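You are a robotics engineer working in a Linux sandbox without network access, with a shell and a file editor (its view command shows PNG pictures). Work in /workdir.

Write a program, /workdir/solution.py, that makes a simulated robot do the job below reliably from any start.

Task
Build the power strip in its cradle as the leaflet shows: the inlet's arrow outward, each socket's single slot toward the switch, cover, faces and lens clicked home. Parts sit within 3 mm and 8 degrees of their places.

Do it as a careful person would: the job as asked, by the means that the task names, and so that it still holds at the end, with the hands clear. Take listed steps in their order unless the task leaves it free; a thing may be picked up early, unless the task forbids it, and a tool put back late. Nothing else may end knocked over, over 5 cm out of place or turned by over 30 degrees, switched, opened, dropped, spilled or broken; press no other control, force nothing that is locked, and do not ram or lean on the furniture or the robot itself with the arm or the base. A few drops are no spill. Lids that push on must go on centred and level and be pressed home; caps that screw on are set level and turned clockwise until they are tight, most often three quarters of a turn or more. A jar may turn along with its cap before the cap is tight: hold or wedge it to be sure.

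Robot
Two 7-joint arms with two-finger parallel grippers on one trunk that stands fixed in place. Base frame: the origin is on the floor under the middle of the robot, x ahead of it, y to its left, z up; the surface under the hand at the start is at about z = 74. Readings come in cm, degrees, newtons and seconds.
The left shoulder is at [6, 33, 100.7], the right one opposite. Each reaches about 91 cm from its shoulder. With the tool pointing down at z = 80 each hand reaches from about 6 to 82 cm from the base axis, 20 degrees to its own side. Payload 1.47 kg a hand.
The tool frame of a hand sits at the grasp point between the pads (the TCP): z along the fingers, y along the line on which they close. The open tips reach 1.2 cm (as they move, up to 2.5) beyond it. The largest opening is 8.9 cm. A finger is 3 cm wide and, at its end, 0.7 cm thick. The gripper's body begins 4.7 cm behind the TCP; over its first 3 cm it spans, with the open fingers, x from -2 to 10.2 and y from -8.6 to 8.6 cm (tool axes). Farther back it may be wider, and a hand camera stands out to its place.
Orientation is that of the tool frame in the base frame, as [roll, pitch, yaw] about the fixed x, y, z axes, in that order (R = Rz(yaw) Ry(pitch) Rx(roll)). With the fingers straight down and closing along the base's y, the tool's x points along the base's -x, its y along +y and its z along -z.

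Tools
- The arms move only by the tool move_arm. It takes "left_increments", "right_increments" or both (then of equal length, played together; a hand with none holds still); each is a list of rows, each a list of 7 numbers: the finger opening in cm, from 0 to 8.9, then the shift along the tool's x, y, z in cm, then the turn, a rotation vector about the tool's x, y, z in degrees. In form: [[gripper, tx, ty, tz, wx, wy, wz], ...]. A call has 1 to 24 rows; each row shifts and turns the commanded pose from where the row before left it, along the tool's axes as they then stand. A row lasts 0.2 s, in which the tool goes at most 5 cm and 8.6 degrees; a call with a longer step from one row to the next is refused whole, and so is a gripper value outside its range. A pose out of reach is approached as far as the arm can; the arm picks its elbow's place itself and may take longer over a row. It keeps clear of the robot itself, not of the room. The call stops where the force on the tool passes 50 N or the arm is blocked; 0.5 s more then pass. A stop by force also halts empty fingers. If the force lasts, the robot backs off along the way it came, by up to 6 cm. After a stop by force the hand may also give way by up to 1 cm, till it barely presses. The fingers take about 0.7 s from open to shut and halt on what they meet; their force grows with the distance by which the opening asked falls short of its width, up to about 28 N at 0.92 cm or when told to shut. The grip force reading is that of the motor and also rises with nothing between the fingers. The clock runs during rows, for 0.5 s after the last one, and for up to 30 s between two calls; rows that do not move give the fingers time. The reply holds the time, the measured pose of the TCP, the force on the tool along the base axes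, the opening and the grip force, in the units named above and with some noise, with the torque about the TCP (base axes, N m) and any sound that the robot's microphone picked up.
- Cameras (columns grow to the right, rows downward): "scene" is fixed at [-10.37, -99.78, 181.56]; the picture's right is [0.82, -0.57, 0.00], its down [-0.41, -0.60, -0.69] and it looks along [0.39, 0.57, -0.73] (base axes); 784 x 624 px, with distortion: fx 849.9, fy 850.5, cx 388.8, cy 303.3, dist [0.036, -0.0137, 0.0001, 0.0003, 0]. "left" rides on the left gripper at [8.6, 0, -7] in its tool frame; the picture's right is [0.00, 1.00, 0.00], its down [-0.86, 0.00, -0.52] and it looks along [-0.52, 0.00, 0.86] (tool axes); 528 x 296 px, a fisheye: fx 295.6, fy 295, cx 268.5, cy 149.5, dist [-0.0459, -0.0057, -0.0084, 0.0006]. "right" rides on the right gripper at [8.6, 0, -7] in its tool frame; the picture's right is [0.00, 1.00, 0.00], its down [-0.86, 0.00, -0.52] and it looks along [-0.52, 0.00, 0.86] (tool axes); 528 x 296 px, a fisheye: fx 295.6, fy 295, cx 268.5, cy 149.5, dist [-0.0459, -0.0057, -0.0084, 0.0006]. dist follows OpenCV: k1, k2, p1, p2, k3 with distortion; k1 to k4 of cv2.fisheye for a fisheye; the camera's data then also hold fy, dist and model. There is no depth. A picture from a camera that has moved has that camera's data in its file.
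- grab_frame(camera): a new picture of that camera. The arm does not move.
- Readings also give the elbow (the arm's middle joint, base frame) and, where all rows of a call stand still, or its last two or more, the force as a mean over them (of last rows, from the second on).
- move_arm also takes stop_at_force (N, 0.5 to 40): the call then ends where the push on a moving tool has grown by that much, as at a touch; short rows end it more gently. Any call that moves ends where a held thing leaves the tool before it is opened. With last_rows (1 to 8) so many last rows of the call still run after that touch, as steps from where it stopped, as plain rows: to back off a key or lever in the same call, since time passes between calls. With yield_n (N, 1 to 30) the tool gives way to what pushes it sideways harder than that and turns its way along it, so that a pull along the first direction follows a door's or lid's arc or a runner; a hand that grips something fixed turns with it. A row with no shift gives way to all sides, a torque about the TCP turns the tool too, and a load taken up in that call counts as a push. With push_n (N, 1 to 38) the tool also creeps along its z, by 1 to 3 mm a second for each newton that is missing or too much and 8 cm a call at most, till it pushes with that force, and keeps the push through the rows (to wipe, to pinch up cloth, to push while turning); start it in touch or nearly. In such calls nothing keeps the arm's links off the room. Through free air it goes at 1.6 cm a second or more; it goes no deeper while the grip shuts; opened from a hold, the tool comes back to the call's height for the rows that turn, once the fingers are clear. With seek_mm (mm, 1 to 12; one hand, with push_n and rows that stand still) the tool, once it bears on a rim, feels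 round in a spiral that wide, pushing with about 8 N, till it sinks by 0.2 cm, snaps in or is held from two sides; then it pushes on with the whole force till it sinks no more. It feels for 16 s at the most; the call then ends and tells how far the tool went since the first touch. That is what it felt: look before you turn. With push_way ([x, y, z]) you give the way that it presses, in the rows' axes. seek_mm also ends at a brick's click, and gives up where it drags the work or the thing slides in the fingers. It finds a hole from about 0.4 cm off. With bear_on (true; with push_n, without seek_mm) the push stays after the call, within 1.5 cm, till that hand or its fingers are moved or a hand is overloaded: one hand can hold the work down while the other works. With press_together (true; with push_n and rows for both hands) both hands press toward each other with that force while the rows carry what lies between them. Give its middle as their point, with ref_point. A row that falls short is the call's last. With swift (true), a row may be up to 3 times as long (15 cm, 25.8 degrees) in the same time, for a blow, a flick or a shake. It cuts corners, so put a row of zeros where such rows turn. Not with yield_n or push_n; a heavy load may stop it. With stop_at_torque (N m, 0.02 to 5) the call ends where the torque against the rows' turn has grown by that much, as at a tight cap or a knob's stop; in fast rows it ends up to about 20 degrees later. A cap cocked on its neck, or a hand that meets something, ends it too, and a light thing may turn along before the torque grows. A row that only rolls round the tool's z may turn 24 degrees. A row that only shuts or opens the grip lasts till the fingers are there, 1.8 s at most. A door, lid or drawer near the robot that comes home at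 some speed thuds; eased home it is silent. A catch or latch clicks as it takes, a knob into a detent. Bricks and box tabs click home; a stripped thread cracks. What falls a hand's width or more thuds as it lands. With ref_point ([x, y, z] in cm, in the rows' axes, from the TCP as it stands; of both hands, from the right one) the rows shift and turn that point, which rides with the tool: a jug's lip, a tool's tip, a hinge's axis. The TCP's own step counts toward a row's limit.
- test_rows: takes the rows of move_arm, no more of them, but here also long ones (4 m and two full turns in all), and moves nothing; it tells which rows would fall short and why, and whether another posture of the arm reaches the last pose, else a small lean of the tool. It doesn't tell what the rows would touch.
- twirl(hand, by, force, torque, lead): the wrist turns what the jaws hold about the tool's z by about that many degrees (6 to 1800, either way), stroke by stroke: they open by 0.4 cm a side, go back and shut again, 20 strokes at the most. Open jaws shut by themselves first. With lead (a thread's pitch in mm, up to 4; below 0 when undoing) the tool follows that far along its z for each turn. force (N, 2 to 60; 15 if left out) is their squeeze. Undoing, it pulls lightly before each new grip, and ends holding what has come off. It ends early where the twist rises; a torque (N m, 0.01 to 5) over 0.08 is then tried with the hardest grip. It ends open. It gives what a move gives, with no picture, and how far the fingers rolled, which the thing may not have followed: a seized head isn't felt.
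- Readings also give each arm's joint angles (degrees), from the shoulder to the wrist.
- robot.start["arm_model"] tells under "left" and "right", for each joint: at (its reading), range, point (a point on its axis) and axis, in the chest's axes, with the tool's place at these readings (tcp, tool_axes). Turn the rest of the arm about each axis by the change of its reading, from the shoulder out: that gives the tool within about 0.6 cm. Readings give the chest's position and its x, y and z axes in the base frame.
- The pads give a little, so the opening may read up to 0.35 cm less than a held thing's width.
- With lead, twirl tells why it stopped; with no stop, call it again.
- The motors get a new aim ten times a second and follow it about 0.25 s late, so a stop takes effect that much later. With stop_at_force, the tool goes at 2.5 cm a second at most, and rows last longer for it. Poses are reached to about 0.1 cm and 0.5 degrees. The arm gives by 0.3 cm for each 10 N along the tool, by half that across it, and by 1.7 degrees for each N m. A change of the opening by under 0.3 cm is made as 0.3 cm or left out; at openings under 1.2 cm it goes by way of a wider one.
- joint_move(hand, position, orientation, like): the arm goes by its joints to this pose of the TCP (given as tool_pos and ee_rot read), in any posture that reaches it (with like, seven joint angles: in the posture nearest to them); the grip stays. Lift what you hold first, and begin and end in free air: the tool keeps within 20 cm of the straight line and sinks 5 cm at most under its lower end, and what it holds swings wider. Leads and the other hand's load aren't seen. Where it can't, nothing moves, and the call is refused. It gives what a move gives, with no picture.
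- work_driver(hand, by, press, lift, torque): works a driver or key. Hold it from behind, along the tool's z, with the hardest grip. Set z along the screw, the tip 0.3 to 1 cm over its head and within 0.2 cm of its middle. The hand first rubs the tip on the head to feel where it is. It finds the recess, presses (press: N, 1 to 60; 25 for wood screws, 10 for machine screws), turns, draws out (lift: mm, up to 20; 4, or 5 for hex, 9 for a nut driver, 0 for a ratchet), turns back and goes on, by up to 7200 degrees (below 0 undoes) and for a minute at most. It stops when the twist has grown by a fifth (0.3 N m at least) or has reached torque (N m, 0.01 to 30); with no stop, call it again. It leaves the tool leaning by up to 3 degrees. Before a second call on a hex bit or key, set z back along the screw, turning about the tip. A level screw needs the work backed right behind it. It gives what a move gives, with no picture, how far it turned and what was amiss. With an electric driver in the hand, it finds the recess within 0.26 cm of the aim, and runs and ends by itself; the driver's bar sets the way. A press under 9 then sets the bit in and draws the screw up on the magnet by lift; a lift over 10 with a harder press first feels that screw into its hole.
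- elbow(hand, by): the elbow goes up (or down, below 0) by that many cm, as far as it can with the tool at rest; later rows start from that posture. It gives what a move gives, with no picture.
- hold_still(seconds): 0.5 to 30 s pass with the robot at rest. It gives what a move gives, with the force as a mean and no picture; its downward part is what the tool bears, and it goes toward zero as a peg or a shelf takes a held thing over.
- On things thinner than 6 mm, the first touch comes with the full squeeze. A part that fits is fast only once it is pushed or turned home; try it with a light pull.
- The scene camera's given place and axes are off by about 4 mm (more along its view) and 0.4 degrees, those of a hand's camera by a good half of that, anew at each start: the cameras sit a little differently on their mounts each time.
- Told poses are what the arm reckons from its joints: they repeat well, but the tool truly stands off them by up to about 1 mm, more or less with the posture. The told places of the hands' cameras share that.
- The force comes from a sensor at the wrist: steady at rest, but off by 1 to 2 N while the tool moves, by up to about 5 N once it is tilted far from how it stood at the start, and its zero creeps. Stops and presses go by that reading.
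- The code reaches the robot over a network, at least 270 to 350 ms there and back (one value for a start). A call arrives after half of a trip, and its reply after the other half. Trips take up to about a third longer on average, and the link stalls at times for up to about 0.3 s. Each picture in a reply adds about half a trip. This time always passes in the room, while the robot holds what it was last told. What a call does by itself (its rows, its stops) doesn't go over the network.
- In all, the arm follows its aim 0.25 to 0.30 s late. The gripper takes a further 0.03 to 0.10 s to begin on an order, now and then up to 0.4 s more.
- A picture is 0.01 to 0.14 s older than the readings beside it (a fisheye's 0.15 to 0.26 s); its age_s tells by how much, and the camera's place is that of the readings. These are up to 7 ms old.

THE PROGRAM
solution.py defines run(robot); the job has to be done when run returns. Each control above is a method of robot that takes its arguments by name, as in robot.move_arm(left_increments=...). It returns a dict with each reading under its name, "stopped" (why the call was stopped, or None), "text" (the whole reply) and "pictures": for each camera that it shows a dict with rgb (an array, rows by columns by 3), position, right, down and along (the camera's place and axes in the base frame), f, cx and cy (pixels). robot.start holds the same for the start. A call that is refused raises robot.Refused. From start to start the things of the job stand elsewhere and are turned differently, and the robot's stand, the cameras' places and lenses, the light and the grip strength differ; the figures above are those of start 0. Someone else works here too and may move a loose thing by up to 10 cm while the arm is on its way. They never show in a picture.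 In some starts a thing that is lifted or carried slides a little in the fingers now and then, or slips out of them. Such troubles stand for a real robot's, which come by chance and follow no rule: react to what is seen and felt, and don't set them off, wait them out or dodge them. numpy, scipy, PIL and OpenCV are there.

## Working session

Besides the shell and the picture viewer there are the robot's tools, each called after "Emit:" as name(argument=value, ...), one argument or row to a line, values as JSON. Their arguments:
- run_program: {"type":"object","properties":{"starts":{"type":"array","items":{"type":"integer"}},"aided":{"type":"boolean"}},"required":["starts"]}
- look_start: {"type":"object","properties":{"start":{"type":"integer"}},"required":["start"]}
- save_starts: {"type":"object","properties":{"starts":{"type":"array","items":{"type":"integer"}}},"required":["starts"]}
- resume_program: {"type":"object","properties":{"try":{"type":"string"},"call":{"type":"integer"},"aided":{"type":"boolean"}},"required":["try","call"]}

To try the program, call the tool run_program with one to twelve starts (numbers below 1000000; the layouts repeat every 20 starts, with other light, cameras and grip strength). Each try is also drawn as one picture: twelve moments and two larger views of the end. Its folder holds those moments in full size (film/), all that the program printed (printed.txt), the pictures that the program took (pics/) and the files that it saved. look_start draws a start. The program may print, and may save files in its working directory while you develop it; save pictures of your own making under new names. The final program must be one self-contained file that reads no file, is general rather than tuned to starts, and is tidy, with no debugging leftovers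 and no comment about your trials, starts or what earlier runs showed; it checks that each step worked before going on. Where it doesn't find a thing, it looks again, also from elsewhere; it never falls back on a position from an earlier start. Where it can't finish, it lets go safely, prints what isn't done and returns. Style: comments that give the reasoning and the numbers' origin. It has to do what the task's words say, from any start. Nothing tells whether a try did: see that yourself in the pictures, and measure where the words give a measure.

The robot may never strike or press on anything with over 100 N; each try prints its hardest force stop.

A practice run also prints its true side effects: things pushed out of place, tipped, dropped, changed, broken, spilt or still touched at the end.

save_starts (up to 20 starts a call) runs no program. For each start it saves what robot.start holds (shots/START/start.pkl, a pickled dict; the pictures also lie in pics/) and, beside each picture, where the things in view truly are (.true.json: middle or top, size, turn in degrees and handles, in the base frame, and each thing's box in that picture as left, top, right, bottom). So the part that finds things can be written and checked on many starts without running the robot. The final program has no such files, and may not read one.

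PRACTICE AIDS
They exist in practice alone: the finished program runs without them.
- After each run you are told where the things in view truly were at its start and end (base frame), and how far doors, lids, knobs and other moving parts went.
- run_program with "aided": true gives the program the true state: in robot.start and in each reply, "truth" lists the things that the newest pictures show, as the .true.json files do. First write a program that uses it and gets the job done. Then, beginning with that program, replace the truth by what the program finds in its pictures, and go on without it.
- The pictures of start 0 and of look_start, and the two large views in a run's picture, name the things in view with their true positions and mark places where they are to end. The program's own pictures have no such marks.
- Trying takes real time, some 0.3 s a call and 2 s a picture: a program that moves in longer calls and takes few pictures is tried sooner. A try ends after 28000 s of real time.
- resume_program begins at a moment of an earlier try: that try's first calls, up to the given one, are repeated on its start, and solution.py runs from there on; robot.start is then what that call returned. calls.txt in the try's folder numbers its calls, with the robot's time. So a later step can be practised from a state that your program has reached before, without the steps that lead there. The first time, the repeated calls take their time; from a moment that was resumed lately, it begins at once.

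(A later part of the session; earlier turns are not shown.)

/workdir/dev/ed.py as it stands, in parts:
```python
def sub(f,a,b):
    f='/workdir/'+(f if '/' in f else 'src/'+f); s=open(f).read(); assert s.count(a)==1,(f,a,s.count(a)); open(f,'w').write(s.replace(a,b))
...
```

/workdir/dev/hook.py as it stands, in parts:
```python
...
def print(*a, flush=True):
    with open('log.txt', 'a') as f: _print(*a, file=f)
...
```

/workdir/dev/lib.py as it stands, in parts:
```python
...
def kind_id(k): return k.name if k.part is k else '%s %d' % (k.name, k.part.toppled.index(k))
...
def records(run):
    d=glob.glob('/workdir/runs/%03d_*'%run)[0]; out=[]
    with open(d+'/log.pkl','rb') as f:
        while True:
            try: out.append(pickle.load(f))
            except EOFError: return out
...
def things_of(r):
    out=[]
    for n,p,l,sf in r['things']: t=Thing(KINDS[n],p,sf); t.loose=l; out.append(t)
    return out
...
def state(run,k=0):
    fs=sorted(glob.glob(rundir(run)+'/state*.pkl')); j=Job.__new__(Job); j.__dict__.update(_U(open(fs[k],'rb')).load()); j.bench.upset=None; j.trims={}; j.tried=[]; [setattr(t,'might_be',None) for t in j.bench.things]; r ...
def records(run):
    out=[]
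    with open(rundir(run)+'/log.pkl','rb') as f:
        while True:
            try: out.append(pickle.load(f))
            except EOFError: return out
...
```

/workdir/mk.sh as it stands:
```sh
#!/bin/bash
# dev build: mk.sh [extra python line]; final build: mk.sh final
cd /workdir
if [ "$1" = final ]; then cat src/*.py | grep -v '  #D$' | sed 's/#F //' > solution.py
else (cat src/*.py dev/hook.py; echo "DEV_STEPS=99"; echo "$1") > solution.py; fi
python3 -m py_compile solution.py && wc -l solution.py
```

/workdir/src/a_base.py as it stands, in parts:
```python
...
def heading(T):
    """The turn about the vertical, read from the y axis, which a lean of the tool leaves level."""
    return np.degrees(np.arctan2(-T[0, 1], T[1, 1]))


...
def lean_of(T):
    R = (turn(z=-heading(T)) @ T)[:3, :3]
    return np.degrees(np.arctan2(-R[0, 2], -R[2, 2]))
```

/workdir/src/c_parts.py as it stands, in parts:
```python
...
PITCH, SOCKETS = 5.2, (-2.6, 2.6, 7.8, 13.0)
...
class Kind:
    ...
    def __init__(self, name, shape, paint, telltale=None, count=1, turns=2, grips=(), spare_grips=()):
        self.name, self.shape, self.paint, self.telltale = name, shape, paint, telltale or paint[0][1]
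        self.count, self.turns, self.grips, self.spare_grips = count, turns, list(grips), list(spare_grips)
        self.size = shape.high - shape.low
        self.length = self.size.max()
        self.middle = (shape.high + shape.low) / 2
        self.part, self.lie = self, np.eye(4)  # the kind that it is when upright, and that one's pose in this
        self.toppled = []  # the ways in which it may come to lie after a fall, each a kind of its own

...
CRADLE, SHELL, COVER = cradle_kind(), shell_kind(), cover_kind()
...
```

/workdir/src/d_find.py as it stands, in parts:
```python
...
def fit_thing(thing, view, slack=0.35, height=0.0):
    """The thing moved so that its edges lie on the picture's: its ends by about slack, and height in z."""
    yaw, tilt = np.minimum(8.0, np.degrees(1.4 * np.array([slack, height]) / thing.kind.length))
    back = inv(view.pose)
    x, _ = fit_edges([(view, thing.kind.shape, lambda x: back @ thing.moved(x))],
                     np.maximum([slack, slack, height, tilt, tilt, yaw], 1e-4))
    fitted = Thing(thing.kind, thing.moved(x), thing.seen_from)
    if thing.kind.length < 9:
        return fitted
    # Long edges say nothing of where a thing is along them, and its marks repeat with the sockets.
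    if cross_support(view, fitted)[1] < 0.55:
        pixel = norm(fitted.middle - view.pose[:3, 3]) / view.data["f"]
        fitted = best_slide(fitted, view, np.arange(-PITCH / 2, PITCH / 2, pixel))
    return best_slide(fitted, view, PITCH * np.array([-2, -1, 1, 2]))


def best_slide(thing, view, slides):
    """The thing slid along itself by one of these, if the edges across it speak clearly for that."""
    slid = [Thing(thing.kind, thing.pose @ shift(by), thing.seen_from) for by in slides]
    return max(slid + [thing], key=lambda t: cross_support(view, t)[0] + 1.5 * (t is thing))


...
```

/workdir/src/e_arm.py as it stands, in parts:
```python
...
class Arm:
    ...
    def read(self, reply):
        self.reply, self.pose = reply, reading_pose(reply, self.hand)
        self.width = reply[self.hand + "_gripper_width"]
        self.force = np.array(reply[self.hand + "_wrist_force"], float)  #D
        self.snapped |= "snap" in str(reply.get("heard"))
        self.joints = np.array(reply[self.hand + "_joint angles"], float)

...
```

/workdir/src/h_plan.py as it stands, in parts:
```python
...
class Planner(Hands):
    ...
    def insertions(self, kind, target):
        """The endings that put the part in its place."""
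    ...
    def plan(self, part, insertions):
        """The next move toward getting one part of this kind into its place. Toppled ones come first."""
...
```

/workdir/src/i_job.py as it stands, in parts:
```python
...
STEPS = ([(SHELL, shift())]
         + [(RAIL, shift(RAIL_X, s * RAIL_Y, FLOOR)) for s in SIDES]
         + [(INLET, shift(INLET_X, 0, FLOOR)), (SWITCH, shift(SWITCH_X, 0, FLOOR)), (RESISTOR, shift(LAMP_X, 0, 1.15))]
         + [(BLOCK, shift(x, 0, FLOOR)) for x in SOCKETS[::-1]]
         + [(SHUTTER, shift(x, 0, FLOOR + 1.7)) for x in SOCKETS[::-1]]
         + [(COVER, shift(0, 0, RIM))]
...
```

```bash
cd /workdir && sed -i 's/self.length = self.size.max()/self.length = float(self.size.max())/' src/c_parts.py && ./mk.sh && cat dev/lib.py dev/p3.py dev/a1.py dev/s1.py && export OMP_NUM_THREADS=1 && time python3 dev/a1.py 19 | tail -20
```

```text
2049 solution.py
import pickle,json,sys,glob,time
for f in sorted(glob.glob('/workdir/src/*.py')): exec(compile(open(f).read(),f,'exec'))
np.set_printoptions(precision=2,suppress=True,linewidth=200)
NAMES={'lower shell':SHELL,'strip cover':COVER,'contact rail':RAIL,'mains inlet':INLET,'rocker switch':SWITCH,'sleeved resistor':RESISTOR,'contact block':BLOCK,'safety shutter':SHUTTER,'socket face':FACE}
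class FakeArm:
    def __init__(s,st,h):
        s.lens=np.zeros(6); s.width=8.9; p=st['pictures'][h]
        T=shift(*st[h+'_tool_pos']); T[:3,:3]=Rotation.from_euler('xyz',st[h+'_ee_rot'],degrees=True).as_matrix()
        C=shift(*p['position']); C[:3,:3]=Rotation.from_matrix(np.array([p['right'],p['down'],p['along']]).T).as_matrix()
        s.mount=inv(T)@C
def draw(v,things,scale=2,gam=.8,label=True):
    im=cv2.resize((255*(v.rgb/255.)**gam).astype(np.uint8),None,fx=scale,fy=scale,interpolation=cv2.INTER_CUBIC)
    for t in things:
        idx,_,uv,n=seen_edges(v,t.kind.shape,inv(v.pose)@t.pose)
        for u in uv: cv2.circle(im,tuple(int(round(a*16)) for a in (u+.5)*scale-.5),8,(255,0,255),-1,cv2.LINE_AA,4)
        if label and len(uv): cv2.putText(im,t.kind.name.split()[-1][:5],tuple(int(a) for a in uv.min(0)*scale),0,.45,(255,255,0),1)
    return im
def sheet(ims,cols,fn='/tmp/a.png'):
    ims=list(ims)+[ims[0]*0]*(-len(ims)%cols)
    cv2.imwrite(fn,np.vstack([np.hstack(ims[i:i+cols]) for i in range(0,len(ims),cols)])[...,::-1])
PAL=np.zeros((65,3),np.uint8); PAL[[1,2,4,8,16,32,64]]=[(40,80,160),(220,220,220),(60,60,60),(255,0,0),(230,180,0),(0,220,0),(160,0,160)]
def dbg(*a): print(*[round(float(x), 2) if isinstance(x, (float, np.floating)) else x for x in a])
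def dbg_view(*a): pass
def dbg_terms(*a): pass
def dbg_things(*a): pass
def dbg_state(*a): pass
def kind_id(k): return k.name if k.part is k else '%s %d' % (k.name, k.part.toppled.index(k))
KINDS={kind_id(k): k for p in list(globals().values()) if isinstance(p, Kind) for k in [p] + p.toppled}
class A0: pass
def records(run):
    d=glob.glob('/workdir/runs/%03d_*'%run)[0]; out=[]
    with open(d+'/log.pkl','rb') as f:
        while True:
            try: out.append(pickle.load(f))
            except EOFError: return out
def view_of(r,arm=None):
    if arm is None: arm=A0(); arm.lens=r['lens']
    arm.mount=r['mount']; arm.width=r['width']; arm.hand=r['hand']
    return View({**r['pic'],'rgb':cv2.imdecode(r['pic']['png'],1)},arm)
def things_of(r):
    out=[]
    for n,p,l,sf in r['things']: t=Thing(KINDS[n],p,sf); t.loose=l; out.append(t)
    return out
class _U(pickle.Unpickler):
    def persistent_load(s,i):
        if i in ('robot','refused'): return None
        if i[:4]=='cls:': return globals()[i[4:]]
        return KINDS[i[5:]]
def rundir(run): return glob.glob('/workdir/runs/%03d_*'%run if isinstance(run,int) else '/workdir/runs/%03d_start%d'%run)[0]
def state(run,k=0):
    fs=sorted(glob.glob(rundir(run)+'/state*.pkl')); j=Job.__new__(Job); j.__dict__.update(_U(open(fs[k],'rb')).load()); j.bench.upset=None; j.trims={}; j.tried=[]; [setattr(t,'might_be',None) for t in j.bench.things]; return j
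def records(run):
    out=[]
    with open(rundir(run)+'/log.pkl','rb') as f:
        while True:
            try: out.append(pickle.load(f))
            except EOFError: return out
def dbg_find(*a): pass
def rs(s): return tuple(map(int,s.split(':'))) if ':' in s else int(s)
def dbg_tries(*a): pass
# plan and route every loose thing of recorded layouts; with a seed, each is first moved by up to 10 cm
exec(open('/workdir/dev/lib.py').read())
import multiprocessing as mp
def dbg(*a): pass
def go(j,arm,T):
    if j.working not in (None,arm): j.working.aim=j.waiting_pose(j.working)
    j.working=arm; s=j.raised(arm,arm.aim); p=j.route(arm,s,j.raised(arm,T)); arm.aim=T
    if p is None: raise Trouble('no way %s %s %.0f -> %s %.0f'%(arm.hand,s[:3,3].round(),heading(s),T[:3,3].round(),heading(T)))
def one(a):
    run,seed=a; j=state(run); rng=np.random.default_rng(seed); out=[]; t0=time.process_time()
    j.bench.things=[t for t in j.bench.things if j.bench.room_to_stands(t.kind.shape,t.pose)>-.5]
    for n,(part,place) in enumerate(STEPS):
        L=j.bench.loose(part)
        if not L: out.append('missing '+part.name); j.bench.things.append(Thing(part,j.strip@place)); j.bench.things[-1].loose=False; continue
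        if seed and part is not RAIL:
            t=L[rng.integers(len(L))]
            for _ in range(30):
                P=t.moved([*apply(turn(z=rng.uniform(0,360)),(rng.uniform(3,10),0,0)),0,0,rng.uniform(-180,180)*(part.length<9)])
                if j.bench.clear_for(part,P,t): t.pose=P; break
        try:
            ins=j.insertions(part,j.strip@place)
            for _ in range(3):
                at=[t.middle[:2].round() for t in j.bench.loose(part)]
                p=j.plan(part,ins); arm=p.arm; arm.load=None; arm.opening=p.opening; go(j,arm,p.thing.pose@p.grasp)
                j.bench.things.remove(p.thing); arm.load=p.thing,inv(p.grasp); arm.width=p.width; go(j,arm,p.goal@p.grasp); arm.load=None
                if p.action=='insert': break
                if p.cost>2.9: out.append('(%s %s cost %.0f)'%(part.name,p.thing.middle[:2].round(),p.cost))
                j.bench.things.append(Thing(part,p.goal))
        except Trouble as e: out.append('FAIL %s %s %s'%(part.name,e,at))
        for a in j.arms: a.load=None
        t=Thing(part,j.strip@place); t.loose=False; j.bench.things.append(t)
    return '%s %d %.0fs %s'%(run,seed,time.process_time()-t0,out)
if __name__=='__main__':
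    cv2.setNumThreads(1)
    runs=[rs(s) for s in sys.argv[2:]]
    with mp.Pool(2) as p:
        for s in p.imap(one,[(r,int(k)) for k in sys.argv[1].split(',') for r in runs]): print(s,flush=True)
# a1.py FIRSTRUN: does the pitch check move any recorded fit of a long thing?
__name__='x'
exec(open('/workdir/dev/s1.py').read())
def one(run):
    out=[]; low=collections.defaultdict(lambda:99)
    for r in records(run):
        if r['tag'] in ('close','bottom','after'):
            t=things_of(r)[0]
            if t.kind.length>9:
                v=view_of(r); s=[cross_support(v,Thing(t.kind,t.pose@shift(k*5.2)))[0] for k in (0,-2,-1,1,2)]
                m=s[0]-max(s[1:])
                if m<1: out.append((r['call'],r['tag'],t.kind.name,round(s[0],1),round(m,1)))
    return run,out
cv2.setNumThreads(1)
with mp.Pool(2) as p:
    for run,out in p.imap(one,all_runs(int(sys.argv[1]))):
        if out: print(run,str(out).replace('np.float64',''))
# re-run the stock-taking on recorded survey views and compare with the truth
exec(open('/workdir/dev/lib.py').read())
import multiprocessing as mp
def truth(start):
    out={}
    for f in glob.glob('/workdir/shots/%d/pics/*.true.json'%(start%20)):
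        for t in json.load(open(f))['things']: out[t['name'],tuple(t['centre'])]=t
    return list(out.values())
def survey_views(run):
    R=records(run); first=[]; 
    for r in R:
        if r['tag']=='note': first.append(r)
        else: break
    second=[r for r in R if r['tag']=='note'][len(first):2*len(first)]
    return first,second
def one(run):
    first,second=survey_views(run); j=state(run); out=[]
    for recs,level,keep in ((first,74.0,[]),(second,j.bench.level,j.bench.all_of(CRADLE))):
        t0=time.process_time(); b=Bench(level); b.things+=keep
        for r in recs: b.note_table(view_of(r))
        for r in recs: b.note(view_of(r))
        b.mark_stands(); tr=truth(run[1]); msg=[]
        for k in (CRADLE,SHELL,COVER,RAIL)+SMALL_KINDS:
            if len(b.all_of(k))!=k.count: msg.append('%s x%d %s'%(k.name,len(b.all_of(k)),[t.middle[:2].round() for t in b.all_of(k)]))
        for t in tr:
            k=NAMES.get(t['name'])
            if k:
                m=min(b.all_of(k),key=lambda u:norm(u.middle-t['centre']),default=None)
                if m is None or norm((m.middle-t['centre'])[:2])>1.0: msg.append('miss %s %s'%(k.name,t['centre'][:2]))
                elif abs(wrap((heading(m.pose)-t['yaw'])*k.turns))/k.turns>8: msg.append('yaw %s %.0f'%(k.name,wrap(heading(m.pose)-t['yaw'])))
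        out.append('%s %.0fs stands %d: %s'%(run,time.process_time()-t0,len(b.stands),msg))
    return '\n'.join(out)
def all_runs(first=15):
    return [(int(d[-len(d.split('/')[-1]):][:3]),int(d.split('start')[1])) for d in sorted(glob.glob('/workdir/runs/*')) if int(d.split('/')[-1][:3])>=first and glob.glob(d+'/state*')]
if __name__=='__main__':
    def dbg(*a): pass
    cv2.setNumThreads(1)
    with mp.Pool(2) as p:
        for s in p.imap(one,all_runs(int(sys.argv[1]))): print(s,flush=True)Traceback (most recent call last):
  File "/workdir/dev/a1.py", line 16, in <module>
    for run,out in p.imap(one,all_runs(int(sys.argv[1]))):
                   ~~~~~~^^^^^^^^^^^^^^^^^^^^^^^^^^^^^^^^
    raise value
    put(task)
    ~~~^^^^^^
    self._send_bytes(_ForkingPickler.dumps(obj))
                     ~~~~~~~~~~~~~~~~~~~~~^^^^^
    cls(buf, protocol).dump(obj)
    ~~~~~~~~~~~~~~~~~~~~~~~^^^^^
_pickle.PicklingError: Can't pickle <function one at 0x7f47edb97740>: import of module 'x' failed

real	0m0.745s
user	0m0.686s
sys	0m0.058s
```

```bash
cd /workdir && python3 - <<'E'
s=open('dev/a1.py').read()
s=s.replace("exec(open('/workdir/dev/s1.py').read())\n","exec(open('/workdir/dev/s1.py').read())\n__name__='__main__'\n")
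open('dev/a1.py','w').write(s)
E
export OMP_NUM_THREADS=1; time python3 dev/a1.py 19 | cut -c1-400 | tail -20; time python3 dev/s1.py 21 | cut -c1-200
```

```text
(19, 14) [(91, 'close', 'rail', (6.5), (-1.4)), (93, 'bottom', 'rail', (8.4), (-2.8)), (105, 'after', 'rail', (8.4), (-3.5)), (109, 'close', 'rail', (5.4), (-3.5)), (111, 'bottom', 'rail', (7.7), (-0.9)), (123, 'after', 'rail', (8.8), (-4.7))]
(19, 15) [(102, 'bottom', 'rail', (19.2), (-4.8))]
(19, 7) [(94, 'close', 'rail', (6.9), (-2.4)), (96, 'bottom', 'rail', (8.3), (-2.8)), (108, 'after', 'rail', (9.3), (-5.4)), (111, 'close', 'rail', (9.2), (-0.8)), (113, 'bottom', 'rail', (7.0), (-2.8)), (124, 'after', 'rail', (8.1), (-3.0))]
(19, 8) [(93, 'close', 'rail', (8.2), (-1.9)), (95, 'bottom', 'rail', (8.3), (-4.6)), (107, 'after', 'rail', (6.1), (-3.1)), (111, 'close', 'rail', (7.9), (-1.0)), (113, 'bottom', 'rail', (6.9), (-1.3)), (234, 'close', 'rail', (-3.3), (-5.9)), (236, 'bottom', 'rail', (1.3), (-3.8)), (248, 'after', 'rail', (-1.2), (-7.8))]
(19, 9) [(84, 'bottom', 'rail', (7.5), (-2.8)), (95, 'after', 'rail', (10.1), (-1.8)), (100, 'bottom', 'rail', (6.0), (-4.1)), (111, 'after', 'rail', (10.1), (-2.8))]
(20, 17) [(93, 'close', 'rail', (7.3), (-1.2)), (95, 'bottom', 'rail', (7.8), (-6.1)), (128, 'bottom', 'rail', (1.8), (-5.9)), (193, 'bottom', 'rail', (3.4), (-6.4)), (211, 'after', 'rail', (9.7), (-3.5))]
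(20, 18) [(95, 'bottom', 'rail', (8.7), (-3.2)), (129, 'bottom', 'rail', (7.4), (-5.6)), (142, 'after', 'rail', (9.8), (-4.9)), (147, 'bottom', 'rail', (17.5), (0.5))]
(20, 19) [(85, 'bottom', 'rail', (12.6), (-3.0)), (196, 'close', 'toppled rail', (-6.2), (-1.6)), (199, 'bottom', 'toppled rail', (-3.3), (-3.3)), (216, 'close', 'toppled rail', (-5.7), (-1.5)), (219, 'bottom', 'toppled rail', (-3.6), (-3.6)), (236, 'close', 'toppled rail', (-6.7), (-1.9)), (239, 'bottom', 'toppled rail', (-2.7), (-2.7)), (259, 'close', 'toppled rail', (-6.4), (-1.9)), (262, 'bott
(21, 17) [(84, 'close', 'rail', (8.3), (-1.0)), (86, 'bottom', 'rail', (6.2), (-3.4)), (98, 'after', 'rail', (12.2), (-2.0)), (102, 'close', 'rail', (7.9), (-0.9)), (104, 'bottom', 'rail', (7.2), (-4.7)), (116, 'after', 'rail', (11.0), (-2.3))]
(21, 18) [(94, 'close', 'rail', (8.2), (-0.8)), (96, 'bottom', 'rail', (22.3), (-1.7)), (108, 'after', 'rail', (15.0), (-0.1)), (113, 'bottom', 'rail', (6.3), (-2.5)), (124, 'after', 'rail', (11.1), (-3.2))]
(21, 19) [(85, 'bottom', 'rail', (4.6), (-5.0)), (96, 'after', 'rail', (10.7), (-0.0)), (101, 'bottom', 'rail', (19.7), (-1.1)), (112, 'after', 'rail', (11.2), (-4.2))]
(21, 20) [(84, 'bottom', 'rail', (19.6), (-2.2)), (98, 'close', 'rail', (14.0), (0.6)), (100, 'bottom', 'rail', (7.4), (-1.7)), (111, 'after', 'rail', (9.7), (0.1))]
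(21, 21) [(92, 'close', 'rail', (9.7), (-4.1)), (94, 'bottom', 'rail', (5.9), (-3.3)), (105, 'after', 'rail', (10.0), (-5.7)), (108, 'close', 'rail', (9.4), (-6.7)), (110, 'bottom', 'rail', (8.6), (-4.3)), (121, 'after', 'rail', (11.4), (-5.0))]
(21, 22) [(82, 'close', 'rail', (11.9), (-6.7)), (84, 'bottom', 'rail', (6.9), (-4.3)), (95, 'after', 'rail', (11.2), (-2.6)), (98, 'close', 'rail', (9.1), (-5.6)), (100, 'bottom', 'rail', (4.8), (-4.3)), (111, 'after', 'rail', (7.3), (-4.8))]
(21, 23) [(98, 'bottom', 'rail', (20.0), (-2.5)), (114, 'bottom', 'rail', (18.0), (-2.4)), (303, 'bottom', 'cover', (27.9), (0.0))]
(21, 24) [(84, 'bottom', 'rail', (15.6), (-2.2)), (100, 'bottom', 'rail', (16.2), (-1.3)), (111, 'after', 'rail', (25.9), (1.0))]
(21, 25) [(91, 'bottom', 'shell', (29.0), (-38.8)), (102, 'after', 'shell', (37.2), (-60.4)), (106, 'close', 'shell', (94.6), (-96.8)), (108, 'bottom', 'shell', (38.7), (-10.6)), (118, 'after', 'shell', (67.4), (-23.0)), (122, 'close', 'shell', (81.2), (-69.9)), (124, 'bottom', 'shell', (42.2), (-6.2)), (140, 'after', 'shell', (65.4), (-63.6)), (144, 'close', 'shell', (57.5), (-69.3)), (146, 'bott
(21, 26) [(84, 'bottom', 'rail', (6.4), (-4.6)), (95, 'after', 'rail', (9.2), (-4.0)), (98, 'close', 'rail', (8.9), (-4.1)), (111, 'after', 'rail', (9.8), (-2.9))]
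(21, 28) [(113, 'close', 'rail', (8.2), (-1.9)), (115, 'bottom', 'rail', (10.8), (-1.9)), (127, 'after', 'rail', (11.1), (-4.6)), (131, 'close', 'rail', (11.1), (0.3)), (133, 'bottom', 'rail', (6.7), (-3.7)), (145, 'after', 'rail', (9.5), (-3.1))]
(21, 29) [(96, 'bottom', 'rail', (2.9), (-4.4)), (107, 'after', 'rail', (11.5), (-3.5)), (112, 'bottom', 'rail', (6.5), (-3.0)), (123, 'after', 'rail', (9.5), (-3.2))]
(21, 17) 8s stands 1: []
(21, 17) 7s stands 1: []
(21, 18) 11s stands 1: []
(21, 18) 7s stands 1: []
(21, 19) 14s stands 1: ['yaw contact block -90']
(21, 19) 8s stands 1: ['yaw shutter -9', 'yaw contact block -88']
(21, 20) 11s stands 1: []
(21, 20) 7s stands 1: []
(21, 21) 12s stands 1: []
(21, 21) 9s stands 1: []
(21, 22) 11s stands 1: []
(21, 22) 7s stands 1: []
(21, 23) 12s stands 1: ['yaw shutter 170']
(21, 23) 11s stands 1: []
(21, 24) 11s stands 1: []
(21, 24) 8s stands 1: ['resistor x0 []', 'miss resistor [41.9, 38.3]']
(21, 25) 12s stands 1: []
(21, 25) 7s stands 1: []
(21, 26) 13s stands 1: []
(21, 26) 7s stands 1: []
(21, 28) 14s stands 1: ['resistor x0 []', 'miss resistor [25.3, 9.4]', 'yaw shutter -8']
(21, 28) 12s stands 1: ['resistor x0 []', 'miss resistor [25.3, 9.4]']
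(21, 29) 14s stands 1: []
(21, 29) 8s stands 1: []
real	0m3.370s
user	0m4.715s
sys	0m0.946s

real	2m3.149s
user	3m57.530s
sys	0m4.151s
```

```bash
cd /workdir && cat dev/ed.py && python3 - <<'E'
exec(open('dev/ed.py').read())
sub('d_find.py','''    return best_slide(fitted, view, PITCH * np.array([-2, -1, 1, 2]))
''','''    return best_slide(fitted, view, PITCH * np.array([-2, -1, 1, 2])) if thing.kind in (SHELL, COVER) else fitted
''')
E
export OMP_NUM_THREADS=1; time timeout 550 python3 dev/p3.py 0,1 21:17 21:19 21:20 21:21 21:22 21:23 21:25 21:26 | cut -c1-300
```

```text
def sub(f,a,b):
    f='/workdir/'+(f if '/' in f else 'src/'+f); s=open(f).read(); assert s.count(a)==1,(f,a,s.count(a)); open(f,'w').write(s.replace(a,b))
def span(f,a,b,new):
    f='/workdir/'+(f if '/' in f else 'src/'+f); s=open(f).read(); i=s.index(a); j=s.index(b,i) if b else len(s); open(f,'w').write(s[:i]+new+s[j:])
(21, 17) 0 12s []
(21, 19) 0 14s []
(21, 20) 0 12s []
(21, 21) 0 11s []
(21, 22) 0 12s []
(21, 23) 0 12s []
(21, 25) 0 11s []
(21, 26) 0 15s ['(resistor [86. 44.] cost 3)']
(21, 17) 1 13s ['(socket face [ 63. -38.] cost 3)']
(21, 19) 1 13s []
(21, 20) 1 13s []
(21, 21) 1 12s []
(21, 22) 1 12s []
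(21, 23) 1 12s []
(21, 25) 1 11s []
(21, 26) 1 22s ['FAIL resistor no hand can get at the resistor [array([92., 49.])]', '(contact block [83. 15.] cost 3)']
real	1m53.874s
user	3m26.843s
sys	0m0.137s
```

```bash
cd /workdir && cat > /tmp/t19.py <<'E'
exec(open('/workdir/dev/lib.py').read())
j=state((21,19),-1)
R=[r for r in records((21,19)) if r['tag'] in('note','identify') and r['call']<=470]
r=R[-1]; print(r['call'],r['tag'])
r=[r for r in R if r['tag']=='note' and r['call']<=463][-1]
j.bench.things=things_of(r)
for t in j.bench.things:
    if t.loose: print(kind_id(t.kind),t.middle,heading(t.pose))
t0=time.time()
part,place=STEPS[j.done]
ins=j.insertions(part,j.strip@place)
for k in range(4):
    p=j.plan(part,ins); print(kind_id(p.thing.kind),p.action,p.arm.hand,p.cost,p.width,p.opening,lean_of(p.grasp),p.goal[:3,3],time.time()-t0)
    if p.action!='set down': break
    p.thing.pose=p.goal
E
OMP_NUM_THREADS=1 python3 /tmp/t19.py
```

```text
469 note
cover [ 62.81 -12.96  75.57] -91.46638588746714
socket face [ 42.02 -42.57  74.76] 5.5380514614813166
lens [ 39.64 -47.31  74.74] 113.33327896280663
rail rest [ 55.56 -55.26  74.56] 173.8884868840051
socket face [ 56.5  -36.67  74.76] 1.2764604983475045
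socket face [ 63.83 -36.81  74.76] 63.174992040678745
socket face [ 56.87 -67.55  74.76] -71.94303771762881
shutter [72.82 -5.58 74.65] 3.3785681097395144
toppled shutter 1 [58.71 -7.73 75.03] 21.824373150776047
toppled shutter 1 set down left 5.516948 1.4100000000000001 2.31 -7.016709298534876e-15 [40.    0.   74.02] 1.636979341506958
toppled shutter 1 tip right 0.0 1.4100000000000001 3.21 -13.000000000000014 [44.72  7.34 74.58] 1.64988374710083
```

```bash
cd /workdir && ./mk.sh
```

```text
2049 solution.py
```

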